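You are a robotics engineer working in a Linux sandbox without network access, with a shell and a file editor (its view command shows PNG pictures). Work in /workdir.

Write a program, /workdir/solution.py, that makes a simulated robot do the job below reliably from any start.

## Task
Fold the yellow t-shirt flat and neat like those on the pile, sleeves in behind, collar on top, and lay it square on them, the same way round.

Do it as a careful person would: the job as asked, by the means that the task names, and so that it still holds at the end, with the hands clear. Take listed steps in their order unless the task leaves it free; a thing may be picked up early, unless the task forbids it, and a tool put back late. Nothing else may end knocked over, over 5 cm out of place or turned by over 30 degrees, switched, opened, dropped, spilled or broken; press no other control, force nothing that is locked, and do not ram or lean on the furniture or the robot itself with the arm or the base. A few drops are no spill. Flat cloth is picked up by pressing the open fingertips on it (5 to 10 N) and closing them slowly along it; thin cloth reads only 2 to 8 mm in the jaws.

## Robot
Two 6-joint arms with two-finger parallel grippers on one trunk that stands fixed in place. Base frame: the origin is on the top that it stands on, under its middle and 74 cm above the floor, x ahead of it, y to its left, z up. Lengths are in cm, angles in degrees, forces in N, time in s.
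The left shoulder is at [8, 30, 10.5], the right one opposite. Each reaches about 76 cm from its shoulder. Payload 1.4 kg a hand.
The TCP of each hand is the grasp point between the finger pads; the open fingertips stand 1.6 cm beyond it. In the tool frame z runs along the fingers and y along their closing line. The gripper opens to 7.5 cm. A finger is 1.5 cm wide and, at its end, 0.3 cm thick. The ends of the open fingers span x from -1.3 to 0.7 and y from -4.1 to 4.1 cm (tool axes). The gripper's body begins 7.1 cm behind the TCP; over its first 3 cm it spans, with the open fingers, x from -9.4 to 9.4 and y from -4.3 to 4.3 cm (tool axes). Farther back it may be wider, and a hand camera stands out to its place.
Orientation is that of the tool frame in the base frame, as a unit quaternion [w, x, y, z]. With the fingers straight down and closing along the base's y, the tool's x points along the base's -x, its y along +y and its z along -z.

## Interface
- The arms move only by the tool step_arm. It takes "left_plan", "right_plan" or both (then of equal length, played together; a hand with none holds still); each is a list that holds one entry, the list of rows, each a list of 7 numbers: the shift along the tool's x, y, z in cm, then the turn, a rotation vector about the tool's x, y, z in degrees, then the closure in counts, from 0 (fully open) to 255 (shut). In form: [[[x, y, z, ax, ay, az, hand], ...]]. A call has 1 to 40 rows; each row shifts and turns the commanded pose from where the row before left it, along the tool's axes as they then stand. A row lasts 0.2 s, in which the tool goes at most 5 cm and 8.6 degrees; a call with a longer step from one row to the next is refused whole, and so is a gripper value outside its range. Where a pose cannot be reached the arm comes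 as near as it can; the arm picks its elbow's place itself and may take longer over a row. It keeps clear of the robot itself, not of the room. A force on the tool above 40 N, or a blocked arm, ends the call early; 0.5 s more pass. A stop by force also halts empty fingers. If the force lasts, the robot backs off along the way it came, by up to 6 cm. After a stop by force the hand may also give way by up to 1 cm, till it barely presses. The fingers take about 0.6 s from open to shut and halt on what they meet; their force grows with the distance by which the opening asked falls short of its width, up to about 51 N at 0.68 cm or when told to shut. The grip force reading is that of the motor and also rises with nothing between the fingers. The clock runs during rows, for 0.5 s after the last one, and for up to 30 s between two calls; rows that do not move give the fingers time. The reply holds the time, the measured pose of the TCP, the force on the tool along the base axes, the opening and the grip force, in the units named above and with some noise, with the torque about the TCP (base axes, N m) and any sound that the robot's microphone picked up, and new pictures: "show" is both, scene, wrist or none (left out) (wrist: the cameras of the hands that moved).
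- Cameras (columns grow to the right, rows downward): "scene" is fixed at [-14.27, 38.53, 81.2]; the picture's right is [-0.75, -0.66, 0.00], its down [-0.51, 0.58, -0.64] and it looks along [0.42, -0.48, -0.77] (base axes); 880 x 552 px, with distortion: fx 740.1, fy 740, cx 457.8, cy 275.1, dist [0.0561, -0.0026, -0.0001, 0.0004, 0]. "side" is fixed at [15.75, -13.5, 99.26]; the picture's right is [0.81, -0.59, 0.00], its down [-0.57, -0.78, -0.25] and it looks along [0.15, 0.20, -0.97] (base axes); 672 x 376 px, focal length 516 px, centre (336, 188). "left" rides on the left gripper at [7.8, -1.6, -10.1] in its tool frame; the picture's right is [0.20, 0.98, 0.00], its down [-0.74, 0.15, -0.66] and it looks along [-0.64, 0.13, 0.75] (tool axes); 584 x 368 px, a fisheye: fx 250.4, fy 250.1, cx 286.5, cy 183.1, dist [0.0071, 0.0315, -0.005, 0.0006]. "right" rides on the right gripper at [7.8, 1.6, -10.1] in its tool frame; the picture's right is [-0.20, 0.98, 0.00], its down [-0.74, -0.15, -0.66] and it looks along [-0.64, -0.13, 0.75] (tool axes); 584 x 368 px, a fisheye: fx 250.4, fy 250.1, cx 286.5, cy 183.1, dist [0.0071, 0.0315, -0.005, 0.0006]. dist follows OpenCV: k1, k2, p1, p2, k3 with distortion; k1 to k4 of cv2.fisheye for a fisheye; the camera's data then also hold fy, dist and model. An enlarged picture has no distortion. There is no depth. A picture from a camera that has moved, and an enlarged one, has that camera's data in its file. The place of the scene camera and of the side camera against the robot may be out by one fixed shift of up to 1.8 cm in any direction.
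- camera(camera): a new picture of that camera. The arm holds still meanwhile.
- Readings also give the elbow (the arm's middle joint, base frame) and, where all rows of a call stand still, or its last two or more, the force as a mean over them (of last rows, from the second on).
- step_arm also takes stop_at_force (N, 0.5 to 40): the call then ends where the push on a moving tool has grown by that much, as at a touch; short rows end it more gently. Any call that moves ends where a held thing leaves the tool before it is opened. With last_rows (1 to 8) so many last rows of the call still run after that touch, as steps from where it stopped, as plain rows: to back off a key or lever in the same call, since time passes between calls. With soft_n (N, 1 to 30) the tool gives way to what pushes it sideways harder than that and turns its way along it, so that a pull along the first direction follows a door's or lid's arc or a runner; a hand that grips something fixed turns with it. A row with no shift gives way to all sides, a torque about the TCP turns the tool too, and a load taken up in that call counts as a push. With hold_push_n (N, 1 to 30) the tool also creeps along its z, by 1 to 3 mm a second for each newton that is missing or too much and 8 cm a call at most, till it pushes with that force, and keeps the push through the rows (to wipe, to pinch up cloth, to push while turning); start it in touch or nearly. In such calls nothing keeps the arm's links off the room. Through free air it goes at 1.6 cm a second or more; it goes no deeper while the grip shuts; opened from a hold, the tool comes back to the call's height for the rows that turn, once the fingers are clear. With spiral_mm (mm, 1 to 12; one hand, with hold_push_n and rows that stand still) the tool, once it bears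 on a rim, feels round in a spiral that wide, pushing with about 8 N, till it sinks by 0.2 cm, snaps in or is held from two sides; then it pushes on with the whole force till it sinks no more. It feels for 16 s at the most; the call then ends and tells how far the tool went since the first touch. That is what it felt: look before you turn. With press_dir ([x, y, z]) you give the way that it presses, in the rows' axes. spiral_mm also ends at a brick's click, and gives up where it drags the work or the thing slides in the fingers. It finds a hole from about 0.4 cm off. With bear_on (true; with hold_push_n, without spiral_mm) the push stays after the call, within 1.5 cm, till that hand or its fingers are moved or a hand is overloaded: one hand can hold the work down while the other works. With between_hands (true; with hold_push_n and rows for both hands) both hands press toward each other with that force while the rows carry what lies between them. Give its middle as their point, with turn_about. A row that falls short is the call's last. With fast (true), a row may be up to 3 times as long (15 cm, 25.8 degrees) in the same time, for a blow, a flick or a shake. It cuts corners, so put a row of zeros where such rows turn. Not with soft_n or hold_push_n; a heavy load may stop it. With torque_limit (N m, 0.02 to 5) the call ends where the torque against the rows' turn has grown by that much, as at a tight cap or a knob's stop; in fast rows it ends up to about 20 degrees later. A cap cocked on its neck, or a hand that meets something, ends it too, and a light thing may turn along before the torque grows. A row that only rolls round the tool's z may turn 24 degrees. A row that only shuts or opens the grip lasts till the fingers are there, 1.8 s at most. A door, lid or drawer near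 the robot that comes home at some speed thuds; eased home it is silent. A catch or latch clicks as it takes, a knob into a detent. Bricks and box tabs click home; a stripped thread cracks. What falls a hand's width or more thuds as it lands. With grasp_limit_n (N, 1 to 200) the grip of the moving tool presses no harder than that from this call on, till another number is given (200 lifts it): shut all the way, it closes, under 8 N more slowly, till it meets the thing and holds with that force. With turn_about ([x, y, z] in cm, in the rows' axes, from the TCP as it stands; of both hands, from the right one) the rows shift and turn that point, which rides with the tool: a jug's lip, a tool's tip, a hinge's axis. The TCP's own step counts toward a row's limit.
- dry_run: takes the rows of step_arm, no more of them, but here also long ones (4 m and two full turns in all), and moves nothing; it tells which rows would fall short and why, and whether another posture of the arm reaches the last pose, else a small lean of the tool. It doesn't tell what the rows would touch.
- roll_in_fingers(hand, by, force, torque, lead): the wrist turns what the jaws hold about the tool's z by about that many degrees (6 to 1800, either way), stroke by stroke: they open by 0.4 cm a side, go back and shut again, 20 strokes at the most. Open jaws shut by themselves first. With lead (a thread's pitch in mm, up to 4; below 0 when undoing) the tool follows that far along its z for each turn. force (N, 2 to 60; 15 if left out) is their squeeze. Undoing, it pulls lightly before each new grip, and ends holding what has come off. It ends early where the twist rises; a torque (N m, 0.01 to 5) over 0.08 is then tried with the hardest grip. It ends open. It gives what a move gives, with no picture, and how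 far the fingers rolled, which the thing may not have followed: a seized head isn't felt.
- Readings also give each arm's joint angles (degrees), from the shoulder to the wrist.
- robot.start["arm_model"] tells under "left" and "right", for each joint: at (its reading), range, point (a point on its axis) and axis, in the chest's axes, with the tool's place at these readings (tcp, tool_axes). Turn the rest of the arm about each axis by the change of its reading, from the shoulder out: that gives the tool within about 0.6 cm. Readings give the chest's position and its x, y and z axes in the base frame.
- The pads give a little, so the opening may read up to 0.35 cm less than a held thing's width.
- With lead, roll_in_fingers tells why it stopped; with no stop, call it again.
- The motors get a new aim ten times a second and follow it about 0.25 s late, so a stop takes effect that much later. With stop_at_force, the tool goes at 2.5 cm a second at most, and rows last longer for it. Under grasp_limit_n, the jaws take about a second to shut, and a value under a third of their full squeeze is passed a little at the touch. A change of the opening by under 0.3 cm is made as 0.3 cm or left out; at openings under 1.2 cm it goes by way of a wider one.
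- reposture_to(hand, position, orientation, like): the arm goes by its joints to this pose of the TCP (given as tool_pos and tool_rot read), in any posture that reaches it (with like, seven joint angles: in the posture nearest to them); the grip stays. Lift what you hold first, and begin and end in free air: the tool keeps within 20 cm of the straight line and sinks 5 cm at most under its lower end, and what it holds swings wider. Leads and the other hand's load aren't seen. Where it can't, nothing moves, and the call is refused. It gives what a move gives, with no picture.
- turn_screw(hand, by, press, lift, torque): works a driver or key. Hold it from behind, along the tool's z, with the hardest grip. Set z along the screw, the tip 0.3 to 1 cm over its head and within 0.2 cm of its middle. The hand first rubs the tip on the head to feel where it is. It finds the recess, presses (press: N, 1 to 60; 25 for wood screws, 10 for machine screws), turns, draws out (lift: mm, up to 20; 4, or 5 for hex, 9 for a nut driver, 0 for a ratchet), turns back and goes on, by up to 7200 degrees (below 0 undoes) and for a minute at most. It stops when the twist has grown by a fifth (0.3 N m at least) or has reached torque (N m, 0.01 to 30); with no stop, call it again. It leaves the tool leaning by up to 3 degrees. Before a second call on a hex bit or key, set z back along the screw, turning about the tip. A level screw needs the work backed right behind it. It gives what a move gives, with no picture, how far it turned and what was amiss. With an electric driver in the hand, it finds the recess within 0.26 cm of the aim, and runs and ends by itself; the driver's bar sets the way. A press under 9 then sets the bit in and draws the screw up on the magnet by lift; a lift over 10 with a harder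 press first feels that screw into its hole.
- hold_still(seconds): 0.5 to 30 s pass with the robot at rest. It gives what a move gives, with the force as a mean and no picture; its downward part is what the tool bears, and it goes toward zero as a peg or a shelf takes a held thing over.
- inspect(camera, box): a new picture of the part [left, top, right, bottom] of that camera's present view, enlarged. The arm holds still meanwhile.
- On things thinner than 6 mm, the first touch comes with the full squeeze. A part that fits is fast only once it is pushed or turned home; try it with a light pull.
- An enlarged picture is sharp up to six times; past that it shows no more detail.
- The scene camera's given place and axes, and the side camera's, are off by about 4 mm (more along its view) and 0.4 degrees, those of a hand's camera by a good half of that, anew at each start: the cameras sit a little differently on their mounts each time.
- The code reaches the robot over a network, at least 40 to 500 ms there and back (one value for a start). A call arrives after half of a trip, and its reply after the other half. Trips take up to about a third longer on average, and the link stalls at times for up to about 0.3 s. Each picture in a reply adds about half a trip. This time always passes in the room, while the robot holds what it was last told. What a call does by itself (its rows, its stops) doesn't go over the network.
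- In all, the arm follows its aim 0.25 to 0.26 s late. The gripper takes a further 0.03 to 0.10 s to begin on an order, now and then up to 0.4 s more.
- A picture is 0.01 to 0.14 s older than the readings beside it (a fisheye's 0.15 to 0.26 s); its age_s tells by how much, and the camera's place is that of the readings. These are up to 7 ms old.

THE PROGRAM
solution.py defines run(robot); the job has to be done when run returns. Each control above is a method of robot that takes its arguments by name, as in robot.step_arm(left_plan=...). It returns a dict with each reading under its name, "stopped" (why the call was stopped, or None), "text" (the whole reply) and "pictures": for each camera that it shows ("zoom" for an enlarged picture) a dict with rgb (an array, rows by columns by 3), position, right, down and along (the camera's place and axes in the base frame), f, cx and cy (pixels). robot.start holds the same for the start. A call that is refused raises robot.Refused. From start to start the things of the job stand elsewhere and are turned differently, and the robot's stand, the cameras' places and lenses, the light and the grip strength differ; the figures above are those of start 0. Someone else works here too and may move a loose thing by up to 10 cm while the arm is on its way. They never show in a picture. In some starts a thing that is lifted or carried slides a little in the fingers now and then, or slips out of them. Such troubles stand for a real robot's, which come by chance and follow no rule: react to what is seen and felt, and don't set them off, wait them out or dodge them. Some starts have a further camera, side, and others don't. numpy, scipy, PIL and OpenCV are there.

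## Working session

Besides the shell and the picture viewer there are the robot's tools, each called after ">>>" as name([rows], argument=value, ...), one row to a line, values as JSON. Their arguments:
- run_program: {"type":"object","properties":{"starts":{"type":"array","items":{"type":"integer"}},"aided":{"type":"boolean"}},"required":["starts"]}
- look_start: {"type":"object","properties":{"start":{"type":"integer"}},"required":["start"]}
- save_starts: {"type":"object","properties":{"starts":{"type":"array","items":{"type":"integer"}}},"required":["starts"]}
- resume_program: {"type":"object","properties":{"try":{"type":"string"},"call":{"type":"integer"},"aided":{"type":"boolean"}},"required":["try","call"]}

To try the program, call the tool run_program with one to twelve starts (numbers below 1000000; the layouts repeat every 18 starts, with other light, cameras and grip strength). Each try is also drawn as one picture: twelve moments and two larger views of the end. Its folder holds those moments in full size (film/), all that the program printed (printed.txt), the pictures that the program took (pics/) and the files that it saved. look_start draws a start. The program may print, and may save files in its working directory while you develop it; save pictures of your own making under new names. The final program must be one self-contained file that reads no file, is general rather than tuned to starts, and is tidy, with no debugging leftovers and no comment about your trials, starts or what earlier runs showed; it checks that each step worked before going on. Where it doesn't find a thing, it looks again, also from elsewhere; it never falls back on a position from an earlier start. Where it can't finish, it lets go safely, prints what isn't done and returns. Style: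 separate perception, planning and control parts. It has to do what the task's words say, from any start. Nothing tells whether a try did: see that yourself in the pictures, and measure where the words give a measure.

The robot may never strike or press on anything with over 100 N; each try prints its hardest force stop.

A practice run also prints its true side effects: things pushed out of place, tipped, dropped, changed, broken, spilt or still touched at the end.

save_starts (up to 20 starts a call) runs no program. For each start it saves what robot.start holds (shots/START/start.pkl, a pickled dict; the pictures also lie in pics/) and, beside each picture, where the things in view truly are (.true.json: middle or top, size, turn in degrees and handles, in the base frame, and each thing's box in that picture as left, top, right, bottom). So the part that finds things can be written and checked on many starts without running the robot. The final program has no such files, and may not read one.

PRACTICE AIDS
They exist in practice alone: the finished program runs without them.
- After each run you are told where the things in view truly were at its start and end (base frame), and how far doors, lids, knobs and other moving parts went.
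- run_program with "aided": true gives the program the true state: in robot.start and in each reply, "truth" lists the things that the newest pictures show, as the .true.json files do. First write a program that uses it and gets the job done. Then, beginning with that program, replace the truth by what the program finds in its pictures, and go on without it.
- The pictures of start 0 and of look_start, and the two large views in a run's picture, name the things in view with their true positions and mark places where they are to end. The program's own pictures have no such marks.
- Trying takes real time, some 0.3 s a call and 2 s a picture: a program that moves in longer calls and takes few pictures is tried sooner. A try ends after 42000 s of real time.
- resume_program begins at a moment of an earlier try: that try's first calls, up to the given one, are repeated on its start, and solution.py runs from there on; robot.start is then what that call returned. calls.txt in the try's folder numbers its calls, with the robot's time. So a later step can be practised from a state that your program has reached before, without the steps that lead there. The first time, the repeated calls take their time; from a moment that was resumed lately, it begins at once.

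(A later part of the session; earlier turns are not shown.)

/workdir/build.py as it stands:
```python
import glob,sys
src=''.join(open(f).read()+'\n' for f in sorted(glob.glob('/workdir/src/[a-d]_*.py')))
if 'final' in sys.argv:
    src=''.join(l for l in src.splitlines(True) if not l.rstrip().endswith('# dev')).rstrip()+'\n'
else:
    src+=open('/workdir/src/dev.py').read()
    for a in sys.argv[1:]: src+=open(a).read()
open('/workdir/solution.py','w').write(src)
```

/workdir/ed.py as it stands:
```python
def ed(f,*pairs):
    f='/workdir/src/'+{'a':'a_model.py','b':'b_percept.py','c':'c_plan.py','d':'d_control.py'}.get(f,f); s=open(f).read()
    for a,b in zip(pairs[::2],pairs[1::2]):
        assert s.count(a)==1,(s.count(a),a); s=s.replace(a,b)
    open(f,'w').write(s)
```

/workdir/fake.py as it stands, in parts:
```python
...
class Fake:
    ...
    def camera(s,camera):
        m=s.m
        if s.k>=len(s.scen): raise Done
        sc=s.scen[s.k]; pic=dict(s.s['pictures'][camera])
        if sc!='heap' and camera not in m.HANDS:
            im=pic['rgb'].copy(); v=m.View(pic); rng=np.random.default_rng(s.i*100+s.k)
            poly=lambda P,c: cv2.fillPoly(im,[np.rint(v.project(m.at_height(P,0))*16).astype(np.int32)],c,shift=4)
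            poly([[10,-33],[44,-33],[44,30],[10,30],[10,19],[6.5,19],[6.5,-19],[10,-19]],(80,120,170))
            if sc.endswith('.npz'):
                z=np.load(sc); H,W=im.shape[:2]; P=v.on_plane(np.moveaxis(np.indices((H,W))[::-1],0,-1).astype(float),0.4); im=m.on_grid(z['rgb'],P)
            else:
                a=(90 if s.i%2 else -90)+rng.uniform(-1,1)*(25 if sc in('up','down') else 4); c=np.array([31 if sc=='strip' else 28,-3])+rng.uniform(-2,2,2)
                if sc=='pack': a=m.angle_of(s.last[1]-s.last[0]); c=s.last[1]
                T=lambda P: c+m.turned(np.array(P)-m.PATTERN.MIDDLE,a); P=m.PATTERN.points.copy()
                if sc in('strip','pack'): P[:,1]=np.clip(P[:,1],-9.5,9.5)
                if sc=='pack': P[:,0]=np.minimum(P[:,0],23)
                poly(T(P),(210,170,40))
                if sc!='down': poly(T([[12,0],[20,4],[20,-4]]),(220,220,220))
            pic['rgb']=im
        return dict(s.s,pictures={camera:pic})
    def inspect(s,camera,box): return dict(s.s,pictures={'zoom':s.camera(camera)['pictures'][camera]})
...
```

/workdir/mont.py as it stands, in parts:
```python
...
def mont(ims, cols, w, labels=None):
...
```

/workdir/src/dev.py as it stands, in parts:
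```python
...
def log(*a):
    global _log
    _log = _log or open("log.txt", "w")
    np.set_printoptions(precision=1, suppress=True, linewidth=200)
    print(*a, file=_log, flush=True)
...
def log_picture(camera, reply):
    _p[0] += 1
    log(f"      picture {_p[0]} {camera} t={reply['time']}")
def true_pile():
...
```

```bash
cd /workdir && cat src/d_control.py
```

```text
# ======================================================================================
# Control
# ======================================================================================

ROW_SECONDS = 0.2


class Interrupted(Exception):
    """A motion ended early or a grip failed; the step has to be planned anew."""


class FellShort(Interrupted):
    """An arm could not follow its rows all the way."""


class Arms:
    """Turns legs into rows for step_arm and keeps track of what was commanded."""

    def __init__(self, robot):
        self.robot, self.reading = robot, robot.start
        chest = np.array(robot.start["chest position"])
        self.chains = {hand: Chain(hand, robot.start["arm_model"][hand], chest) for hand in HANDS}
        self.sent, self.aim = {}, {}
        for hand in HANDS:
            self._adopt(hand, self.width(hand) if self.width(hand) > 2.5 else 0.0)

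    def rot(self, hand):
        return matrix_of(self.reading[hand + "_tool_rot"])

    def tip(self, hand):
        return self.reading[hand + "_tool_pos"] + self.rot(hand) @ TIP_IN_TOOL

    def width(self, hand):
        return self.reading[hand + "_width"]

    def holds(self, hand):
        return self.aim[hand].gap == 0 and 0.08 < self.width(hand) < 3.5

    def balls(self):
        return np.concatenate([np.c_[chain.balls(self.tip(hand), self.rot(hand)), chain.radii]
                               for hand, chain in self.chains.items()])

    def _adopt(self, hand, gap):
        """Takes the measured pose as the commanded one, as the robot does after a stop."""
        rot = self.rot(hand)
        lean = unit(rot[:2, 2]) * np.degrees(np.arccos(np.clip(-rot[2, 2], -1, 1)))
        bearing = self.chains[hand].bearing(self.tip(hand))
        yaw = bearing + wrapped(angle_of((leaning(lean).T @ rot @ FINGERS_DOWN)[:2, 0]) - bearing)
        self.sent[hand] = np.array(self.reading[hand + "_tool_pos"]), rot
        self.aim[hand] = Aim(self.tip(hand), yaw, tuple(lean), gap)

    def _between(self, hand, leg, shares):
        return between(self.chains[hand], self.aim[hand].vector(), leg.aims.get(hand, self.aim[hand]).vector(), shares, leg.swing)

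    def _row(self, hand, aim, rot):
        pos, before = self.sent[hand]
        spin = Rotation.from_matrix(before.T @ rot).as_rotvec(degrees=True)
        spin *= min(1.0, 25.0 / max(length(spin), 1e-9))
        rot = before @ Rotation.from_rotvec(spin, degrees=True).as_matrix()
        self.sent[hand] = aim[:3] - rot @ TIP_IN_TOOL, rot
        shift = before.T @ (self.sent[hand][0] - pos)
        return [round(float(v), 4) for v in (*shift, *spin)] + [int(np.clip(round(255 * (1 - aim[6] / FULL_GAP)), 0, 255))]

    def _rows(self, leg, hands):
        probe = np.linspace(0, 1, 17)
        rows_needed = np.full(len(probe) - 1, leg.seconds / ROW_SECONDS / (len(probe) - 1))
        for hand in hands:
            aims = self._between(hand, leg, probe)
            rots = Rotation.from_matrix(orient(self.chains[hand], aims)[0])
            spin = np.degrees((rots[:-1].inv() * rots[1:]).magnitude()) / 20
            travel = length(np.diff(aims[:, :3], axis=0)) / (leg.speed * ROW_SECONDS)
            rows_needed = np.maximum(rows_needed, np.maximum(spin, travel))
        total = np.r_[0, np.cumsum(rows_needed)]
        shares = np.interp(np.linspace(0, total[-1], int(np.ceil(total[-1] - 1e-6)) + 1)[1:], total, probe)
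        rows = {}
        for hand in hands:
            aims = self._between(hand, leg, shares)
            rows[hand] = [self._row(hand, aim, rot) for aim, rot in zip(aims, orient(self.chains[hand], aims)[0])]
            self.aim[hand] = leg.aims.get(hand, self.aim[hand])
        return rows

    def move(self, *legs):
        hands = [hand for hand in HANDS if any(hand in leg.aims for leg in legs)]
        parts = [self._rows(leg, hands) for leg in legs]
        rows = {hand: [row for part in parts for row in part[hand]] for hand in hands}
        for first in range(0, len(rows[hands[0]]), 40):
            plans = {hand + "_plan": [rows[hand][first:first + 40]] for hand in hands}
            steps = np.array(list(plans.values()))
            fast = bool(length(steps[..., :3]).max() > 4.95 or length(steps[..., 3:6]).max() > 8.5)
            t0, s0 = time.time(), self.reading["time"]  # dev
            self.reading = self.robot.step_arm(fast=fast, **plans, **({"grasp_limit_n": 50} if start_number() % 2 else {}))
            log(f"t={self.reading['time']} rows {steps.shape[2]} sim {self.reading['time']-s0:.1f} real {time.time()-t0:.0f}", self.reading["stopped"] or "", *[l for l in self.reading["text"].split("\n") if not l.startswith(("left_", "right_", "chest", "time")) and "joints allow" not in l])  # dev
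            for h in hands: log("   ", h, "aim", self.aim[h].vector(), "err", self.tip(h) - self.aim[h].pos, "w", self.width(h), "F", self.reading[h + "_wrist_force"])  # dev
            log_truth(self.reading)  # dev
            if self.reading["stopped"] or "out of reach" in self.reading["text"]:
                for hand in hands:
                    self._adopt(hand, self.width(hand) if self.width(hand) > 2.5 else 0.0)
                raise Interrupted(self.reading["stopped"]) if self.reading["stopped"] else FellShort("a pose was out of reach")


class Eyes:
    """The fixed cameras, the steepest first."""

    def __init__(self, robot, arms):
        self.robot, self.arms = robot, arms
        views = {name: View(picture) for name, picture in robot.start["pictures"].items() if name not in HANDS}
        self.shifts = {name: camera_shift(views[name]) for name in sorted(views, key=lambda name: views[name].axes[2, 2])}
        self.first = PlanView([View(robot.start["pictures"][name], shift) for name, shift in self.shifts.items()], arms.balls(), 0.0)

    def view(self, camera):
        reply = self.robot.camera(camera=camera)
        log_truth(reply); log_picture(camera, reply)  # dev
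        return View(reply["pictures"][camera], self.shifts.get(camera, 0.0))

    def plan(self, z=0.4):
        return PlanView([self.view(camera) for camera in self.shifts], self.arms.balls(), z)


class Job:
    def __init__(self, robot):
        self.arms = Arms(robot)
        self.eyes = Eyes(robot, self.arms)
        self.rng = np.random.default_rng(0)
        self.released, self.misses = [], 0
        self.site = self.pile = None
        self.postures = Postures(self.arms.chains, Site(find_table(self.eyes.first)))

    def travel(self, aims, before=(), after=()):
        """Takes the hands through free air to the aims, with other legs before and after; tries again where they fall short."""
        for attempt in range(3):
            starts = dict(self.arms.aim)
            for leg in before:
                starts.update(leg.aims)
            try:
                return self.arms.move(*before, *self.postures.route(starts, aims), *after)
            except FellShort:
                before = ()
        raise Interrupted("a hand does not get where it should")

    def rest(self, hands=HANDS, before=()):
        self.travel({hand: Aim(np.array([31.0, SIDE[hand] * 42.0, 14.0]), SIDE[hand] * -10.0, gap=4.5) for hand in hands}, before)

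    def look_down(self, hand, place, z):
        bearing = self.arms.chains[hand].bearing(place)
        aims = self.postures.near({hand: Aim(at_height(place - 7 * heading(bearing), z + 34), bearing, gap=4.5)})
        self.travel(aims, after=[Leg(aims)])
        return self.eyes.view(hand)

    def survey(self):
        self.rest()
        plan = self.eyes.plan(0.0)
        self.pile = true_pile()  # dev
        self.site = Site(find_table(plan), self.pile)
        self.postures = Postures(self.arms.chains, self.site)
        log("site", self.site.front, self.site.lane, self.pile)  # dev
        pile_pictures(self)  # dev

    def check_grip(self, hands):
        if not all(self.arms.holds(hand) for hand in hands):
            raise Interrupted("a hand holds no cloth")

    def approach(self, aims, clear):
        """Brings the open hands just above the aims."""
        high = {hand: aim.raised(clear) for hand, aim in aims.items()}
        self.travel(self.postures.splayed(high)[1] if len(high) == 2 else high,
                    after=[Leg({hand: aim.raised(2.5) for hand, aim in aims.items()}, 25)])

    def pressed(self, aims, **changes):
        """Aims so far under the surface that the soft arms press on it with a few newtons."""
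        reach = {hand: length(aim.pos[:2] - self.arms.chains[hand].foot) for hand, aim in aims.items()}
        return {hand: aim.raised(-min(0.35 + (reach[hand] / 35) ** 2, 2.0), **changes) for hand, aim in aims.items()}

    def pinch(self, aims, clear=7.0, peek=False):
        """Presses the open fingertips on the cloth, closes them along it and lifts it a little."""
        self.approach(aims, clear)
        if peek: [self.eyes.view(c) for c in (*aims, "side")]  # dev
        shut = self.pressed(aims, gap=0.0)
        self.arms.move(Leg(self.pressed(aims), seconds=0.4), Leg(self.pressed(aims)), Leg(shut), Leg(shut),
                       Leg({hand: aim.raised(3.0, gap=0.0) for hand, aim in aims.items()}, seconds=0.4))
        if peek: [self.eyes.view(c) for c in aims]  # dev
        self.check_grip(aims)

    def let_go(self, hands, drift=(0.0, 0.0)):
        """Opens the hands, drifting off the cloth, and takes them out of view."""
        drift = at_height(drift, 0.6)
        self.released = [self.arms.aim[hand].pos[:2] for hand in hands]

        def shifted(by):
            return {hand: self.arms.aim[hand].to(self.arms.aim[hand].pos + by, gap=3.5) for hand in hands}

        self.rest(hands, [Leg(shifted(drift), seconds=0.4), Leg(shifted(2 * drift + UP)), Leg(shifted(2 * drift + 6 * UP), 30)])

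    def drag_out(self, aims):
        """Lets the shirt hang from one hand and lays it down at full length."""
        self.pinch(aims, 12.0)
        (hand,) = aims
        side, chain = SIDE[hand], self.arms.chains[hand]

        def at(y, z):
            place = np.array([self.site.centre[0] - 3, y, z])
            return {hand: Aim(place, chain.bearing(place))}

        start, end = np.clip([-side * 19, side * 23], self.site.lane[0] + 2, self.site.lane[1] - 2)
        self.arms.move(Leg(at(0.5 * aims[hand].pos[1], 35)), Leg(at(start, 57)), Leg(at(start, 50)), Leg(at(start, 57)),
                       Leg(at(end - side * 8, 18), 35), Leg(at(end, 3), 35))
        self.check_grip(aims)
        self.let_go(aims)

    def abreast(self, x, z):
        """Both hands at this x and z, holding the stretched line across the table."""
        y = self.site.middle(self.span + 3)
        return self.postures.near({hand: Aim(np.array([x, y + SIDE[hand] * self.span / 2, z]), self.yaws[hand]) for hand in HANDS})

    def stretch(self, aims, x, z, taut):
        """Takes the shirt in both hands, lifts it and, unless it lay taut between them, moves them apart until it pulls."""
        self.pinch(aims, peek=taut)
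        line = aims["left"].pos - aims["right"].pos
        self.yaws = {hand: aim.yaw + wrapped(90 - angle_of(line)) for hand, aim in aims.items()}
        legs = [Leg(self.postures.near({hand: aim.to(aim.pos + 12 * UP - SIDE[hand] * unit(line), gap=0.0) for hand, aim in aims.items()}))]
        self.span = length(line) - 2
        legs.append(Leg(self.abreast(x, z)))
        while True:
            self.span += 5
            self.arms.move(*legs, Leg(self.abreast(x, z)))
            self.check_grip(HANDS)
            reached, legs = self.arms.tip("left")[1] - self.arms.tip("right")[1], []
            if self.span - reached > 3 or self.span > 54:
                self.span = reached - 0.3 * (self.span - reached)
                break
            if taut:
                break

    def spread(self, aims, taut=False):
        self.stretch(aims, 33.0, 41.0, taut)
        far = self.site.far
        shake = [Leg(self.abreast(33, 33)), Leg(self.abreast(33, 42))]
        self.arms.move(*shake, *shake, Leg(self.abreast(far + 1, 40), 35), Leg(self.abreast(far - 9, 20), 30),
                       Leg(self.abreast(far - 24, 5), 30), Leg(self.abreast(far - 29, 1.5), 25))
        self.check_grip(HANDS)
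        self.let_go(HANDS)

    def fold_sides(self, aims):
        """Folds both sides under, by laying the hanging shirt down toward the robot and doubling back."""
        self.stretch(aims, 35.0, 41.0, True)
        at = self.abreast
        shake = [Leg(at(35, 34)), Leg(at(35, 41))]
        self.arms.move(*shake, *shake, Leg(at(42, 38), 25), Leg(at(24, 21), 22), Leg(at(20, 16), 15), Leg(at(20, 16)),
                       Leg(at(28, 12.5), 15), Leg(at(34.5, 5.5), 15), Leg(at(39.2, 1.5), 12))
        self.check_grip(HANDS)
        self.eyes.view("side")  # dev
        self.let_go(HANDS, (1.0, 0.0))

    def fold_in_half(self, strip):
        """Lifts the strip by its middle line and lays it down with the collar half on top. Returns the packet's direction."""
        plan = plan_halving(self.postures, self.site, strip, self.pile)
        if plan is None:
            raise Interrupted("the strip's middle is out of reach")
        aims, path = plan
        self.pinch(aims, peek=True)
        self.arms.move(*(Leg(stop, 18) for stop in path[:4]))
        self.eyes.view("scene"); self.eyes.view("side")  # dev
        self.check_grip(HANDS)
        self.arms.move(*(Leg(stop, 16) for stop in path[4:]))
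        self.check_grip(HANDS)
        ahead = unit((path[-1]["left"].pos - path[-2]["left"].pos)[:2])
        self.let_go(HANDS, 1.2 * ahead)
        return angle_of(ahead)

    def transfer(self, plan):
        hand = plan.hand
        outside, under, shut = ({hand: aim} for aim in plan.taking)
        self.approach(outside, 8.0)
        self.eyes.view(hand)  # dev
        self.arms.move(Leg({hand: outside[hand].raised(-0.6)}, seconds=0.4), Leg({hand: under[hand].raised(-0.6)}, 6),
                       Leg({hand: shut[hand].raised(-0.6)}, seconds=0.8), Leg(shut, seconds=0.4))
        self.eyes.view(hand)  # dev
        self.check_grip([hand])
        self.arms.move(*(Leg({hand: aim}, 18) for aim in plan.lifting))
        self.eyes.view("scene"); self.eyes.view("side"); self.eyes.view(hand)  # dev
        self.arms.move(*(replace(leg, speed=25, seconds=1.0) for leg in self.postures.route(self.arms.aim, {hand: plan.laying[0]})))
        self.check_grip([hand])
        self.arms.move(*(Leg({hand: aim}, 14) for aim in plan.laying[1:]))
        self.eyes.view(hand)  # dev
        self.check_grip([hand])
        self.let_go([hand], 1.5 * unit((plan.laying[-1].pos - plan.laying[-2].pos)[:2]))

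    def put_down(self):
        """After a mishap: lays whatever is held in the middle of the table and clears the hands."""
        for _ in range(3):
            try:
                held = [hand for hand in HANDS if self.arms.holds(hand) and self.arms.tip(hand)[2] > 7]
                idle = [hand for hand in HANDS if hand not in held]
                if idle:
                    self.let_go(idle)
                if held:
                    aims = {hand: Aim(at_height(self.site.centre + [-2, SIDE[hand] * 14], 4.0), SIDE[hand] * -20.0) for hand in held}
                    self.arms.move(Leg(aims, 30))
                    self.let_go(held)
                return bool(held)
            except Interrupted:
                continue

    def open_up(self, plan, outline):
        """One step toward a shirt that lies open; once it does, folds its sides and returns the strip's direction."""
        matches = match_pattern(outline)
        match, depth = matches[0], min(3.0 + self.misses, 5.0)
        known = match.score > 28 and match.score > max([m.score for m in matches[1:]], default=0) + 2.5
        line = open_fold_line(outline, match, self.site) if known else None
        aims = line is not None and self.postures.share(line_grasps(line))
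        note = f"{[round(float(m.score)) for m in matches[:3]]} A{area_of(outline.mask):.0f} P{area_of(outline.printed):.0f} t{self.arms.reading['time']:.0f}"  # dev
        if aims:
            keep(plan, outline, match, line_grasps(line), "fold " + note)  # dev
            across = (aims["left"].pos - aims["right"].pos)[:2]
            flap_ahead = (line[0] - match.place(PATTERN.MIDDLE)) @ turned(across, -90) > 0
            if flap_ahead and area_of(outline.printed & (length(match.local(GRID) - PATTERN.PRINT) < 9)) > 2.5:
                self.fold_sides(aims)
                return 90.0 * np.sign(across @ heading(match.angle))
            if self.arms.reading["time"] > CAP + 10: raise Enough  # dev
            return self.spread(aims, taut=True)
        choices = side_grasps(outline, match, self.site, depth) if known else []
        for grasps in choices + corner_grasps(outline, self.site, self.released, depth, self.rng):
            aims = self.postures.share(grasps)
            if aims:
                keep(plan, outline, match, grasps, ("side " if any(grasps is c for c in choices) else "corner ") + note)  # dev
                if self.arms.reading["time"] > CAP: raise Enough  # dev
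                return self.spread(aims) if len(aims) == 2 else self.drag_out(aims)

    def work(self):
        self.survey()
        stage, direction = "loose", None
        for step in range(20):
            plan = self.eyes.plan({"loose": 0.4, "strip": 1.0, "packet": 1.6}[stage])
            outline = find_shirt(plan, self.site.table)
            if outline is None:
                return
            released = self.released
            try:
                if stage == "loose":
                    direction = self.open_up(plan, outline)
                    stage = "loose" if direction is None else "strip"
                else:
                    slab = fit_slab(outline, direction)
                    keep(plan, outline, slab=slab, text=stage)  # dev
                    if slab.fill < 0.88 or slab.overhang > 3 or abs(slab.width - FOLDED_WIDTH) > 4:
                        stage = "loose"
                    elif stage == "strip":
                        stage, direction = "packet", self.fold_in_half(slab)
                    else:
                        plan = plan_transfer(self.postures, slab, 0.0, self.pile, PILE_HEIGHT)
                        self.transfer(plan)
                        self.look_down(plan.hand, self.pile.place([FOLDED_LENGTH / 2, 0]), PILE_HEIGHT)
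                        return
                self.misses = 0
            except Interrupted as trouble:
                log("TROUBLE", trouble)  # dev
                self.misses += 1
                if not self.put_down():
                    self.released = released


def run(robot):
    cv2.setNumThreads(1)
    log_truth(robot.start)  # dev
    try: Job(robot).work()  # dev
    except Enough: pass  # dev
```

```bash
cd /workdir && python - <<'E'
from ed import ed
ed('dev.py',"t={reply['time']}","t={reply.get('time')}")
ed('../fake.py',"return dict(s.s,pictures={camera:pic})","return dict(pictures={camera:pic},text='',stopped=None)")
E
python build.py && python fake.py 18 heap,down,up,strip,pack,pack | tail -5; python fake.py 21 heap,down,up,strip,pack,pack | tail -5; tail -5 tmp/fake_start21/log.txt; cat runs/009_start18/printed.txt | tail
```

```text
t=77.6 rows 15 sim 3.6 real 0 
    left aim [ 31.   42.   14.  -10.    0.    0.    4.5] err [0. 0. 0.] w 4.5 F [0.8, -0.4, -0.5]
t=79.4 rows 6 sim 1.8 real 0 
    left aim [21.2 47.8 38.2 49.5  0.   0.   4.5] err [0. 0. 0.] w 4.5 F [0.8, -0.4, -0.5]
      picture 41 left t=None
  File "solution.py", line 1028, in plan
    return PlanView([self.view(camera) for camera in self.shifts], self.arms.balls(), z)
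                     ~~~~~~~~~^^^^^^^^
  File "solution.py", line 1024, in view
    log_truth(reply); log_picture(camera, reply)  # dev
                      ~~~~~~~~~~~^^^^^^^^^^^^^^^
  File "solution.py", line 1294, in log_picture
    log(f"      picture {_p[0]} {camera} t={reply['time']}")
                                            ~~~~~^^^^^^^^
KeyError: 'time'
```

>>> run_program(starts=[18,19,20,21,22,23,24,25,26,27,28,29], aided=true)

```text
start 18: the program ran to its end; ended at 136 s after 76 calls; force stops 0; side effects: none; picture: runs/010_start18/film.png
truly, at the start (base frame, cm): yellow t-shirt middle [24.2, 17.5, 3.6], its own corners (two of the hem, then the upper outer ends) [[24.3, 18.5, 2.4], [23.5, 18.8, 0.1], [24.7, 12.7, 0.1], [17.4, 25.2, 0.1]], the middle of its top edge [17.5, 15.3, 0.5], 18% lying open; folded teal t-shirt middle [24.0, 51.3, 3.1], turned 87.0 degrees; folded red t-shirt middle [24.2, 52.4, 1.0], turned 85.0 degrees
truly, at the end (base frame, cm): yellow t-shirt middle [31.1, 2.9, 1.0], its own corners (two of the hem, then the upper outer ends) [[36.8, 9.4, 0.2], [45.3, -13.3, 0.3], [20.4, -14.9, 1.9], [27.8, 18.8, 0.7]], the middle of its top edge [20.9, 10.4, 1.7], 61% lying open; folded teal t-shirt middle [24.0, 51.3, 3.1], turned 87.0 degrees; folded red t-shirt middle [24.2, 52.4, 1.0], turned 85.0 degrees

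start 19: the program ran to its end; ended at 142 s after 78 calls; force stops 0; side effects: none; picture: runs/010_start19/film.png
truly, at the start (base frame, cm): yellow t-shirt middle [21.8, 1.8, 3.6], its own corners (two of the hem, then the upper outer ends) [[22.5, 2.5, 2.4], [22.0, 3.2, 0.1], [19.4, -2.4, 0.1], [20.8, 11.9, 0.1]], the middle of its top edge [15.1, 3.9, 0.5], 18% lying open; folded teal t-shirt middle [29.3, 37.1, 3.1], turned 97.0 degrees; folded red t-shirt middle [29.1, 37.5, 1.0], turned 94.0 degrees
truly, at the end (base frame, cm): yellow t-shirt middle [26.7, -3.2, 0.7], its own corners (two of the hem, then the upper outer ends) [[45.6, 15.3, 1.0], [48.1, -15.2, 0.2], [14.5, -12.1, 0.8], [21.3, 16.0, 0.2]], the middle of its top edge [23.0, -9.4, 1.1], 68% lying open; folded teal t-shirt middle [29.3, 37.1, 3.1], turned 97.0 degrees; folded red t-shirt middle [29.1, 37.5, 1.0], turned 94.0 degrees; sun cap middle [-8.0, 59.0, 4.7], turned 160.0 degrees

start 20: the program ran to its end; ended at 245 s after 151 calls; force stops 14, the hardest at 57 N; side effects: none; picture: runs/010_start20/film.png
truly, at the start (base frame, cm): yellow t-shirt middle [18.4, 9.7, 3.6], its own corners (two of the hem, then the upper outer ends) [[18.7, 10.7, 2.4], [17.9, 11.1, 0.1], [18.0, 4.9, 0.1], [13.1, 18.4, 0.1]], the middle of its top edge [11.4, 8.7, 0.5], 18% lying open; folded teal t-shirt middle [22.6, 55.8, 3.1], turned 79.0 degrees; folded red t-shirt middle [22.9, 57.0, 1.0], turned 76.0 degrees
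truly, at the end (base frame, cm): yellow t-shirt middle [29.1, 3.1, 1.4], its own corners (two of the hem, then the upper outer ends) [[40.7, 4.4, 0.3], [31.0, -8.6, 1.6], [27.4, -4.8, 1.2], [37.1, -0.5, 0.3]], the middle of its top edge [36.3, -6.1, 0.2], 32% lying open; folded teal t-shirt middle [22.6, 55.8, 3.1], turned 79.0 degrees; folded red t-shirt middle [22.9, 57.0, 1.0], turned 76.0 degrees

start 21: the program ran to its end; ended at 131 s after 82 calls; force stops 0; side effects: none; picture: runs/010_start21/film.png
truly, at the start (base frame, cm): yellow t-shirt middle [21.1, 12.8, 3.6], its own corners (two of the hem, then the upper outer ends) [[21.9, 13.4, 2.4], [21.5, 14.2, 0.1], [18.1, 9.0, 0.1], [21.6, 23.0, 0.1]], the middle of its top edge [14.7, 15.9, 0.5], 18% lying open; folded teal t-shirt middle [25.7, 53.1, 3.1], turned 115.0 degrees; folded red t-shirt middle [25.5, 54.1, 1.0], turned 113.0 degrees
truly, at the end (base frame, cm): yellow t-shirt middle [29.5, 2.8, 1.3], its own corners (two of the hem, then the upper outer ends) [[43.0, 7.0, 0.7], [30.2, -11.8, 1.6], [34.3, -0.5, 1.1], [32.8, 1.5, 1.8]], the middle of its top edge [37.1, -5.7, 0.2], 33% lying open; folded teal t-shirt middle [25.7, 53.1, 3.1], turned 115.0 degrees; folded red t-shirt middle [25.5, 54.1, 1.0], turned 113.0 degrees

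start 22: the program ran to its end; ended at 148 s after 89 calls; force stops 0; side effects: none; picture: runs/010_start22/film.png
truly, at the start (base frame, cm): yellow t-shirt middle [22.9, 13.6, 3.6], its own corners (two of the hem, then the upper outer ends) [[23.3, 14.5, 2.4], [22.6, 15.0, 0.1], [22.1, 8.8, 0.1], [18.4, 22.8, 0.1]], the middle of its top edge [15.8, 13.2, 0.5], 18% lying open; folded teal t-shirt middle [29.6, 41.6, 3.1], turned 61.0 degrees; folded red t-shirt middle [30.3, 41.8, 1.0], turned 59.0 degrees
truly, at the end (base frame, cm): yellow t-shirt middle [32.6, -1.8, 1.2], its own corners (two of the hem, then the upper outer ends) [[37.3, 11.5, 0.4], [41.0, -5.0, 0.2], [39.2, 0.5, 0.9], [30.8, 9.8, 0.8]], the middle of its top edge [43.6, 2.2, 0.3], 37% lying open; folded teal t-shirt middle [29.6, 41.6, 3.1], turned 61.0 degrees; folded red t-shirt middle [30.3, 41.8, 1.0], turned 59.0 degrees; sun cap middle [-8.0, 59.0, 4.7], turned 160.0 degrees

start 23: the program ran to its end; ended at 131 s after 78 calls; force stops 0; side effects: none; picture: runs/010_start23/film.png
truly, at the start (base frame, cm): yellow t-shirt middle [18.6, 6.3, 3.6], its own corners (two of the hem, then the upper outer ends) [[19.3, 7.0, 2.4], [18.8, 7.7, 0.1], [16.2, 2.1, 0.1], [17.6, 16.4, 0.1]], the middle of its top edge [11.9, 8.4, 0.5], 18% lying open; folded teal t-shirt middle [18.0, 56.5, 3.1], turned 82.0 degrees; folded red t-shirt middle [18.3, 57.9, 1.0], turned 79.0 degrees
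truly, at the end (base frame, cm): yellow t-shirt middle [25.4, -2.6, 0.5], its own corners (two of the hem, then the upper outer ends) [[19.4, 20.2, 0.5], [36.9, 18.3, 0.2], [45.5, -11.3, 0.7], [29.1, -12.9, 1.3]], the middle of its top edge [22.1, -22.8, 0.2], 71% lying open; folded teal t-shirt middle [18.0, 56.5, 3.1], turned 82.0 degrees; folded red t-shirt middle [18.3, 57.9, 1.0], turned 79.0 degrees

start 24: the program ran to its end; ended at 141 s after 66 calls; force stops 0; side effects: none; picture: runs/010_start24/film.png
truly, at the start (base frame, cm): yellow t-shirt middle [27.6, 12.0, 3.6], its own corners (two of the hem, then the upper outer ends) [[28.2, 12.8, 2.4], [27.6, 13.4, 0.1], [25.6, 7.6, 0.1], [25.6, 22.0, 0.1]], the middle of its top edge [20.6, 13.4, 0.5], 18% lying open; folded teal t-shirt middle [22.9, 51.5, 3.1], turned 111.0 degrees; folded red t-shirt middle [22.7, 52.2, 1.0], turned 109.0 degrees
truly, at the end (base frame, cm): yellow t-shirt middle [33.5, -0.6, 0.7], its own corners (two of the hem, then the upper outer ends) [[19.1, 20.2, 0.6], [49.0, 19.2, 0.2], [37.8, -4.0, 0.1], [21.7, -9.2, 1.8]], the middle of its top edge [37.2, -18.3, 0.2], 77% lying open; folded teal t-shirt middle [22.9, 51.5, 3.1], turned 111.0 degrees; folded red t-shirt middle [22.7, 52.2, 1.0], turned 109.0 degrees

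start 25: the program ran to its end; ended at 145 s after 85 calls; force stops 0; side effects: none; picture: runs/010_start25/film.png
truly, at the start (base frame, cm): yellow t-shirt middle [19.2, 14.5, 3.6], its own corners (two of the hem, then the upper outer ends) [[19.7, 15.4, 2.4], [19.1, 16.0, 0.1], [17.9, 9.9, 0.1], [15.8, 24.2, 0.1]], the middle of its top edge [12.2, 15.0, 0.5], 18% lying open; folded teal t-shirt middle [14.0, 50.5, 3.1], turned 65.0 degrees; folded red t-shirt middle [14.6, 50.7, 1.0], turned 63.0 degrees
truly, at the end (base frame, cm): yellow t-shirt middle [30.5, -1.2, 1.3], its own corners (two of the hem, then the upper outer ends) [[34.1, 11.2, 0.8], [40.0, -7.7, 0.7], [39.5, -0.8, 0.3], [36.0, 3.2, 1.3]], the middle of its top edge [39.3, 5.3, 0.2], 33% lying open; folded teal t-shirt middle [14.0, 50.5, 3.1], turned 65.0 degrees; folded red t-shirt middle [14.6, 50.7, 1.0], turned 63.0 degrees

start 26: the program ran to its end; ended at 141 s after 83 calls; force stops 0; side effects: none; picture: runs/010_start26/film.png
truly, at the start (base frame, cm): yellow t-shirt middle [21.7, 1.7, 3.6], its own corners (two of the hem, then the upper outer ends) [[22.6, 2.3, 2.4], [22.3, 3.1, 0.1], [18.5, -1.9, 0.1], [22.9, 11.9, 0.1]], the middle of its top edge [15.6, 5.2, 0.5], 18% lying open; folded teal t-shirt middle [29.6, 50.5, 3.1], turned 111.0 degrees; folded red t-shirt middle [29.4, 51.2, 1.0], turned 108.0 degrees
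truly, at the end (base frame, cm): yellow t-shirt middle [32.7, 1.2, 1.2], its own corners (two of the hem, then the upper outer ends) [[44.3, 3.6, 0.5], [30.2, -13.6, 1.1], [34.7, -5.0, 1.3], [40.2, -2.2, 1.1]], the middle of its top edge [40.1, -7.8, 0.2], 35% lying open; folded teal t-shirt middle [29.6, 50.5, 3.1], turned 111.0 degrees; folded red t-shirt middle [29.4, 51.2, 1.0], turned 108.0 degrees; sun cap middle [-8.0, 59.0, 4.7], turned 160.0 degrees

start 27: the program ran to its end; ended at 193 s after 98 calls; force stops 0; side effects: none; picture: runs/010_start27/film.png
truly, at the start (base frame, cm): yellow t-shirt middle [20.6, -13.6, 3.6], its own corners (two of the hem, then the upper outer ends) [[19.7, -14.2, 2.4], [20.0, -15.0, 0.1], [23.8, -10.1, 0.1], [19.3, -23.8, 0.1]], the middle of its top edge [26.7, -17.2, 0.5], 18% lying open; sun cap middle [43.0, -64.0, 4.7], turned -20.0 degrees; folded teal t-shirt middle [7.5, -55.1, 3.1], turned -85.0 degrees; folded red t-shirt middle [7.7, -55.7, 1.0], turned -88.0 degrees
truly, at the end (base frame, cm): yellow t-shirt middle [31.9, 2.1, 1.4], its own corners (two of the hem, then the upper outer ends) [[33.3, -10.1, 0.1], [22.5, 5.4, 0.7], [23.9, 2.6, 0.2], [27.5, -7.1, 0.1]], the middle of its top edge [22.5, -6.1, 0.2], 35% lying open; sun cap middle [43.0, -64.0, 4.7], turned -20.0 degrees; folded teal t-shirt middle [7.5, -55.1, 3.1], turned -85.0 degrees; folded red t-shirt middle [7.7, -55.7, 1.0], turned -88.0 degrees

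start 28: the program ran to its end; ended at 146 s after 78 calls; force stops 0; side effects: none; picture: runs/010_start28/film.png
truly, at the start (base frame, cm): yellow t-shirt middle [18.2, 6.5, 3.6], its own corners (two of the hem, then the upper outer ends) [[18.9, 7.2, 2.4], [18.4, 7.9, 0.1], [15.9, 2.2, 0.1], [17.1, 16.6, 0.1]], the middle of its top edge [11.4, 8.5, 0.5], 18% lying open; folded teal t-shirt middle [24.9, 44.8, 3.1], turned 93.0 degrees; folded red t-shirt middle [24.8, 45.5, 1.0], turned 90.0 degrees
truly, at the end (base frame, cm): yellow t-shirt middle [29.5, 2.2, 1.2], its own corners (two of the hem, then the upper outer ends) [[40.1, 1.9, 0.3], [31.6, -10.3, 1.7], [32.7, -0.3, 0.5], [34.5, -2.6, 0.6]], the middle of its top edge [36.3, -7.3, 0.4], 32% lying open; folded teal t-shirt middle [24.9, 44.8, 3.1], turned 93.0 degrees; folded red t-shirt middle [24.8, 45.5, 1.0], turned 90.0 degrees

start 29: the program ran to its end; ended at 139 s after 79 calls; force stops 0; side effects: none; picture: runs/010_start29/film.png
truly, at the start (base frame, cm): yellow t-shirt middle [20.9, -3.6, 3.6], its own corners (two of the hem, then the upper outer ends) [[21.6, -2.9, 2.4], [21.2, -2.2, 0.1], [18.2, -7.7, 0.1], [20.4, 6.6, 0.1]], the middle of its top edge [14.2, -1.1, 0.5], 18% lying open; folded teal t-shirt middle [26.5, 34.2, 3.1], turned 91.0 degrees; folded red t-shirt middle [26.5, 35.1, 1.0], turned 88.0 degrees
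truly, at the end (base frame, cm): yellow t-shirt middle [28.2, -0.8, 1.1], its own corners (two of the hem, then the upper outer ends) [[36.6, -11.7, 0.5], [15.9, -6.2, 1.1], [23.3, -6.3, 0.8], [29.8, -9.9, 0.4]], the middle of its top edge [23.9, -11.7, 0.2], 36% lying open; folded teal t-shirt middle [26.5, 34.2, 3.1], turned 91.0 degrees; folded red t-shirt middle [26.5, 35.1, 1.0], turned 88.0 degrees
```

```bash
cd /workdir && cat steps.py troubles.py mont.py && for s in 18 19 20 21 22 23 24 25 26 27 28 29; do echo "--- $s"; grep -E "^==|TROUBLE|PILE|slab" runs/010_start$s/log.txt | grep -v "   slab" | cut -c1-90; done
```

```text
"""steps.py RUN starts|all first last cols width : montage of the sNN.jpg sketches"""
import sys,glob,cv2,numpy as np
from mont import mont
run,starts,a,b,cols,w=sys.argv[1],sys.argv[2],*map(int,sys.argv[3:7])
ds=sorted(glob.glob(f'runs/{run}_start*'),key=lambda d:int(d.split('start')[1].split('_')[0])) if starts=='all' else [f'runs/{run}_start{s}' for s in starts.split(',')]
ims=[];L=[]
for d in ds:
    fs=sorted(glob.glob(d+'/s??.jpg')); fs=fs[a:b or None]
    for k in range(b-a):
        ims.append(cv2.imread(fs[k]) if k<len(fs) else np.zeros((418,578,3),np.uint8)); L.append(d.split('start')[1]+' '+(fs[k][-7:-4] if k<len(fs) else ''))
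cv2.imwrite('tmp/a.jpg',mont(ims,cols,w,L),[1,90])
"""troubles.py RUN [pattern]: list troubles, montage of the sketches before"""
import sys,glob,re,cv2
from mont import mont
ims=[];L=[]
for d in sorted(glob.glob(f'runs/{sys.argv[1]}_start*')):
    ls=[l.rstrip() for l in open(d+'/log.txt') if 'truth' not in l]
    for i,l in enumerate(ls):
        if l.startswith('TROUBLE') and (len(sys.argv)<3 or re.search(sys.argv[2],l)):
            s=max(j for j in range(i) if ls[j].startswith('==')); t=max(j for j in range(i) if ls[j].startswith('t='))
            n=sum(x.startswith('t=') for x in ls[s:i])
            print(d.split('start')[1],ls[s][3:13],'call',n,l[8:75]); 
            for x in ls[t+1:i]: print('    ',re.sub(r'\s+',' ',x)[:120])
            ims.append(cv2.imread(f'{d}/{ls[s][3:6]}.jpg')); L.append(d.split('start')[1]+' '+ls[s][3:6]+' '+l[8:50])
if ims: cv2.imwrite('tmp/a.jpg',mont(ims,5 if len(ims)>12 else 4,380 if len(ims)>12 else 440,L),[1,88])
import cv2, numpy as np, sys
def mont(ims, cols, w, labels=None):
    out=[]
    h=None
    for i,im in enumerate(ims):
        if h is None: h=int(im.shape[0]*w/im.shape[1])
        s=min(w/im.shape[1],h/im.shape[0])
        r=cv2.resize(im,(int(im.shape[1]*s),int(im.shape[0]*s)),interpolation=cv2.INTER_AREA)
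        c=np.zeros((h,w,3),np.uint8); c[:r.shape[0],:r.shape[1]]=r if r.ndim==3 else r[...,None]
        if labels: cv2.putText(c,str(labels[i]),(4,16),0,0.5,(0,0,0),3); cv2.putText(c,str(labels[i]),(4,16),0,0.5,(255,255,255),1)
        out.append(c)
    while len(out)%cols: out.append(np.zeros_like(out[0]))
    return np.vstack([np.hstack(out[i:i+cols]) for i in range(0,len(out),cols)])
if __name__=='__main__':
    o,cols,w=sys.argv[1],int(sys.argv[2]),int(sys.argv[3])
    import os; fs=[f for f in sys.argv[4:] if os.path.exists(f)]
    cv2.imwrite(o,mont([cv2.imread(f) for f in fs],cols,w,['/'.join(f.split('/')[-3:]) for f in fs]))
--- 18
== s01 corner [19, 19, 19] A269 P0 t9 [(array([34.1, 14. ]), 155, 6.0)]
== s02 corner [21, 19, 19] A441 P4 t22 [(array([25.1,  0.7]), 24, 5.0)]
== s03 corner [25, 24, 20] A534 P0 t35 [(array([ 32.9, -11. ]), 79, 5.0), (array([28.8, 29
== s04 corner [20, 20, 19] A531 P0 t52 [(array([32.2,  2.6]), 163, 5.0), (array([ 17.8, -2
== s05 side [30, 27, 25] A1053 P0 t68 [(array([ 29.4, -19.8]), 84, 5.0), (array([19.3, 18.
== s06 side [29, 24, 24] A868 P0 t86 [(array([40.2,  3.6]), -153, 5.0), (array([ 21.2, -24
== s07 corner [28, 27, 25] A1015 P7 t103 [(array([ 46. , -11.1]), 157, 5.0), (array([19. ,
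== s08 corner [25, 25, 25] A786 P10 t120 [(array([40.2,  3.2]), 164, 5.0), (array([17.5, 2
== s09 corner [27, 25, 25] A910 P0 t136 [(array([48.5, -8.5]), -171, 5.0), (array([17.9, 1
--- 19
== s01 corner [21, 20, 20] A251 P0 t10 [(array([27.6,  6.4]), -157, 6.0)]
== s02 corner [21, 20, 20] A408 P0 t24 [(array([35.8, -7.8]), 106, 5.0)]
== s03 corner [21, 21, 20] A501 P0 t36 [(array([25.3, 12.7]), -112, 5.0), (array([ 29.8, -
== s04 corner [22, 22, 22] A680 P0 t54 [(array([34.9, -0. ]), -152, 5.0), (array([ 19.8, -
== s05 corner [26, 26, 23] A619 P0 t71 [(array([42.3, 19.9]), -145, 5.0), (array([ 19.8, -
== s06 corner [24, 21, 20] A463 P0 t88 [(array([33.5, -0.9]), -169, 5.0), (array([ 21.2, -
== s07 corner [28, 25, 25] A916 P14 t105 [(array([45.2, 14. ]), -156, 5.0), (array([ 17.2,
== s08 corner [28, 26, 23] A666 P16 t124 [(array([38.4,  0.8]), -140, 5.0), (array([ 18.5,
== s09 side [34, 29, 29] A1026 P0 t142 [(array([ 23.2, -17.7]), 95, 5.0), (array([ 46.7, -
--- 20
== s01 corner [20, 20, 20] A255 P0 t10 [(array([27.4,  4. ]), 147, 6.0)]
== s02 corner [27, 24, 21] A434 P0 t27 [(array([25.2,  6.3]), -40, 5.0)]
== s03 corner [21, 20, 20] A567 P8 t40 [(array([19.8, 19.2]), -87, 5.0), (array([ 25.1, -2
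== s04 side [46, 26, 24] A1048 P0 t57 [(array([43.4, -5.5]), 161, 5.0), (array([19.2, 23.7
== s05 fold [43, 30, 28] A1105 P8 t77 [(array([ 30.1, -22.9]), 170, 4.2), (array([36.1, 13
== s06 strip []
== s07 packet []
TROUBLE stopped in row 5 (left hand): the force on the tool passed its limit at 57 N (the 
== s08 packet []
TROUBLE stopped in row 5 (left hand): the force on the tool passed its limit at 44 N (the 
== s09 packet []
TROUBLE stopped in row 4 (left hand): the force on the tool passed its limit at 40 N (the 
== s10 packet []
TROUBLE stopped in row 4 (left hand): the force on the tool passed its limit at 40 N (the 
== s11 packet []
TROUBLE stopped in row 4 (left hand): the force on the tool passed its limit at 44 N (the 
== s12 packet []
TROUBLE stopped in row 5 (left hand): the force on the tool passed its limit at 51 N (the 
== s13 packet []
TROUBLE stopped in row 3 (left hand): the force on the tool passed its limit at 41 N (the 
== s14 packet []
TROUBLE stopped in row 4 (left hand): the force on the tool passed its limit at 40 N (the 
== s15 packet []
TROUBLE stopped in row 5 (left hand): the force on the tool passed its limit at 54 N (the 
== s16 packet []
TROUBLE stopped in row 5 (left hand): the force on the tool passed its limit at 51 N (the 
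== s17 packet []
TROUBLE stopped in row 3 (left hand): the force on the tool passed its limit at 41 N (the 
== s18 packet []
TROUBLE stopped in row 5 (left hand): the force on the tool passed its limit at 49 N (the 
== s19 packet []
TROUBLE stopped in row 4 (left hand): the force on the tool passed its limit at 42 N (the 
== s20 packet []
TROUBLE stopped in row 4 (left hand): the force on the tool passed its limit at 40 N (the 
--- 21
== s01 corner [20, 20, 20] A268 P0 t11 [(array([25.7,  3. ]), 115, 6.0)]
== s02 corner [26, 21, 21] A414 P0 t25 [(array([32.5,  4.8]), -121, 5.0)]
== s03 corner [25, 25, 19] A540 P0 t38 [(array([ 25. , -24.2]), 96, 5.0), (array([23.5, 24
== s04 side [44, 26, 23] A878 P7 t56 [(array([40.8, -5.6]), 162, 5.0), (array([19.3, 24.5]
== s05 fold [41, 31, 28] A1098 P0 t73 [(array([ 30.9, -22.4]), 177, 4.2), (array([33.1, 14
== s06 fold [49, 31, 30] A1138 P26 t90 [(array([ 34.9, -18.1]), 183, 4.2), (array([33.1, 1
== s07 strip []
== s08 packet []
== s09 corner [24, 20, 19] A454 P30 t129 [(array([ 33.8, -10.1]), 132, 5.0), (array([28.5,
--- 22
== s01 corner [21, 20, 19] A258 P0 t8 [(array([31.5,  7.2]), 140, 6.0)]
== s02 corner [21, 20, 20] A397 P0 t22 [(array([29. , -3.5]), 39, 5.0)]
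== s03 corner [23, 22, 21] A423 P0 t35 [(array([ 38.2, -12.3]), 118, 5.0)]
== s04 corner [24, 22, 22] A535 P39 t47 [(array([31.9, 14.7]), -116, 5.0), (array([ 29.6, 
== s05 side [30, 28, 26] A812 P21 t69 [(array([34.4, 10.9]), -140, 5.0), (array([ 18.5, -2
== s06 fold [41, 28, 26] A1120 P0 t84 [(array([33.7, 20.6]), 8, 4.2), (array([ 38.8, -15.4
== s07 fold [48, 36, 30] A1068 P19 t104 [(array([34.5, 18.8]), -1, 4.2), (array([ 33.9, -1
== s08 strip []
== s09 packet []
== s10 corner [24, 22, 22] A536 P24 t147 [(array([36., 14.]), -102, 5.0), (array([ 28.2, -
--- 23
== s01 corner [21, 19, 19] A272 P0 t9 [(array([24.6, -2.6]), 118, 6.0)]
== s02 corner [21, 20, 19] A375 P0 t21 [(array([22.4,  4.4]), -68, 5.0)]
== s03 corner [22, 20, 20] A364 P0 t34 [(array([37.1,  0.2]), -136, 5.0)]
== s04 corner [26, 24, 21] A673 P26 t46 [(array([ 30.8, -21.1]), 111, 5.0), (array([29.7, 
== s05 corner [38, 25, 23] A798 P0 t61 [(array([39.1, -9. ]), 140, 5.0), (array([18.8, 27.
== s06 side [37, 30, 29] A1023 P0 t77 [(array([ 17.9, -21. ]), 98, 5.0), (array([ 42.9, -1
== s07 side [37, 30, 26] A1174 P0 t95 [(array([ 40.1, -15.1]), 135, 5.0), (array([41.4, 21
== s08 fold [42, 34, 26] A1038 P0 t111 [(array([ 26. , -23.2]), 165, 4.2), (array([35.9, 1
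== s09 side [43, 32, 27] A1071 P0 t130 [(array([ 31.3, -19.7]), 113, 5.0), (array([37.5, 1
--- 24
== s01 corner [20, 20, 20] A272 P0 t12 [(array([34.6,  3.6]), 130, 6.0)]
== s02 corner [21, 19, 19] A395 P0 t30 [(array([34.4,  4.7]), -111, 5.0)]
== s03 corner [22, 22, 21] A518 P0 t43 [(array([ 27.6, -17.4]), 85, 5.0), (array([28. , 26
TROUBLE a hand holds no cloth
== s04 corner [23, 22, 22] A539 P0 t56 [(array([ 27.5, -17.4]), 78, 6.0), (array([27.5, 27
== s05 corner [21, 21, 20] A560 P0 t77 [(array([35. , -1.7]), -167, 5.0), (array([18.8, 23
== s06 corner [31, 29, 29] A1101 P0 t96 [(array([49.5,  6.1]), -128, 5.0), (array([ 18.9, 
== s07 side [33, 30, 25] A948 P0 t115 [(array([ 15.9, -21.8]), 78, 5.0), (array([ 42.9, -1
== s08 side [33, 31, 25] A1172 P0 t140 [(array([ 42.5, -17.5]), 111, 5.0), (array([48.9, 1
--- 25
== s01 corner [20, 19, 19] A273 P0 t10 [(array([27.1,  7.2]), 125, 6.0)]
== s02 corner [21, 20, 18] A359 P2 t27 [(array([25.7,  0.9]), 32, 5.0)]
== s03 corner [21, 20, 20] A536 P0 t39 [(array([29.2, -9.9]), 64, 5.0)]
== s04 corner [21, 21, 21] A647 P43 t52 [(array([22.7, 18.5]), -71, 5.0), (array([ 19.6, -
== s05 side [38, 26, 25] A1024 P31 t69 [(array([42.5, 10.2]), -135, 5.0), (array([ 15.3, -
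== s06 side [39, 28, 27] A1071 P0 t84 [(array([26.4, 24.7]), -94, 5.0), (array([ 44.1, -10
== s07 fold [47, 32, 30] A1136 P9 t101 [(array([31.5, 21.6]), 10, 4.2), (array([ 38.2, -15
== s08 strip []
== s09 packet []
== s10 corner [23, 22, 22] A465 P25 t144 [(array([42. ,  1.3]), -155, 5.0), (array([19.3, 
--- 26
== s01 corner [20, 20, 20] A252 P0 t11 [(array([25.6, -8.2]), 111, 6.0)]
== s02 corner [22, 21, 21] A419 P0 t23 [(array([37.4,  1.8]), -127, 5.0)]
== s03 corner [23, 22, 21] A533 P0 t36 [(array([ 24.8, -23.4]), 80, 5.0), (array([28.5, 23
== s04 side [48, 28, 28] A981 P7 t52 [(array([43. , -3.2]), 165, 5.0), (array([20.7, 26.2]
TROUBLE a hand holds no cloth
== s05 side [47, 30, 28] A966 P8 t62 [(array([44.4, -3.8]), 162, 6.0), (array([21.3, 26. ]
== s06 side [35, 30, 25] A966 P0 t78 [(array([ 30.5, -23.4]), 108, 5.0), (array([39.6, 13.
== s07 fold [53, 35, 31] A1110 P5 t94 [(array([ 33.9, -20.8]), 175, 4.2), (array([37.4, 16
== s08 strip []
== s09 packet []
== s10 corner [27, 21, 21] A521 P40 t140 [(array([44.2, -4.4]), 140, 5.0), (array([19.8,  
--- 27
== s01 corner [21, 20, 20] A261 P0 t12 [(array([ 29.7, -17.4]), 137, 6.0)]
== s02 corner [21, 21, 21] A475 P0 t30 [(array([19.5, 10.2]), -48, 5.0)]
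== s03 corner [22, 20, 20] A636 P0 t44 [(array([ 22.5, -18.1]), 47, 5.0), (array([26.2, 24
== s04 corner [25, 23, 22] A735 P0 t62 [(array([38.1,  4.5]), -152, 5.0), (array([ 20. , -
== s05 corner [32, 31, 28] A1078 P35 t79 [(array([46.6, 17. ]), -122, 5.0), (array([ 17.6,
== s06 side [29, 26, 23] A788 P0 t98 [(array([ 14.4, -18.5]), 27, 5.0), (array([40.4,  7.3
== s07 fold [48, 33, 27] A1101 P0 t117 [(array([ 30.3, -21. ]), 167, 4.2), (array([38.5, 1
== s08 fold [48, 33, 30] A1075 P14 t141 [(array([ 33.9, -19. ]), 181, 4.2), (array([33. , 
== s09 strip []
== s10 packet []
== s11 corner [24, 21, 20] A489 P27 t191 [(array([24.9, -8.9]), 50, 5.0), (array([32.9, 15
--- 28
== s01 corner [19, 19, 18] A270 P0 t12 [(array([24.3, -2.5]), 128, 6.0)]
== s02 corner [22, 19, 19] A389 P0 t26 [(array([32.5,  3. ]), -113, 5.0)]
== s03 corner [27, 22, 22] A509 P0 t41 [(array([ 20.5, -21.8]), 85, 5.0), (array([24.7, 25
== s04 side [42, 23, 23] A918 P0 t59 [(array([40.4, -5.5]), 161, 5.0), (array([18.9, 25.2]
== s05 side [47, 33, 29] A1131 P0 t78 [(array([ 29.3, -24.1]), 102, 5.0), (array([39.8, 14
== s06 fold [53, 36, 31] A1126 P5 t95 [(array([ 30.8, -21.4]), 175, 4.2), (array([34.4, 16
== s07 strip []
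== s08 packet []
== s09 corner [25, 20, 19] A441 P27 t143 [(array([ 33.2, -10.8]), 121, 5.0), (array([27.9,
--- 29
== s01 corner [20, 19, 19] A255 P0 t12 [(array([ 26.5, -12.7]), 126, 6.0)]
== s02 corner [20, 20, 20] A387 P0 t26 [(array([28.5,  4.5]), -108, 5.0)]
== s03 corner [23, 23, 22] A476 P0 t40 [(array([ 19.1, -23.8]), 73, 5.0), (array([26.2, 19
== s04 side [42, 26, 25] A836 P4 t59 [(array([38.3, -8.5]), 166, 5.0), (array([15.7, 18. ]
== s05 side [40, 30, 27] A1075 P0 t77 [(array([ 34.9, -23.4]), 117, 5.0), (array([37.9, 13
== s06 fold [49, 31, 28] A1202 P36 t95 [(array([ 37.2, -21.3]), 181, 4.2), (array([36.4, 1
== s07 strip []
== s08 packet []
== s09 corner [27, 21, 21] A488 P27 t137 [(array([ 28.7, -13.4]), 77, 5.0), (array([38.9, 
```

```bash
cd /workdir && cat > stages.py <<'E'
"""stages.py RUN regex cols w [starts]: montage of sketches whose note matches (first 3 each)"""
import sys,glob,re,cv2
from mont import mont
ims=[];L=[]
for d in sorted(glob.glob(f'runs/{sys.argv[1]}_*start*'),key=lambda d:int(d.split('start')[1].split('_')[0])):
    s=d.split('start')[1]
    if len(sys.argv)>5 and s not in sys.argv[5].split(','): continue
    k=0
    for l in open(d+'/log.txt'):
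        if l.startswith('==') and re.search(sys.argv[2],l) and k<2:
            ims.append(cv2.imread(f'{d}/{l[3:6]}.jpg')); L.append(s+' '+l[3:6]); k+=1
cv2.imwrite('tmp/a.jpg',mont(ims,int(sys.argv[3]),int(sys.argv[4]),L),[1,90])
E
python stages.py 010 'strip|packet' 4 480
```

```text
(no output)
```

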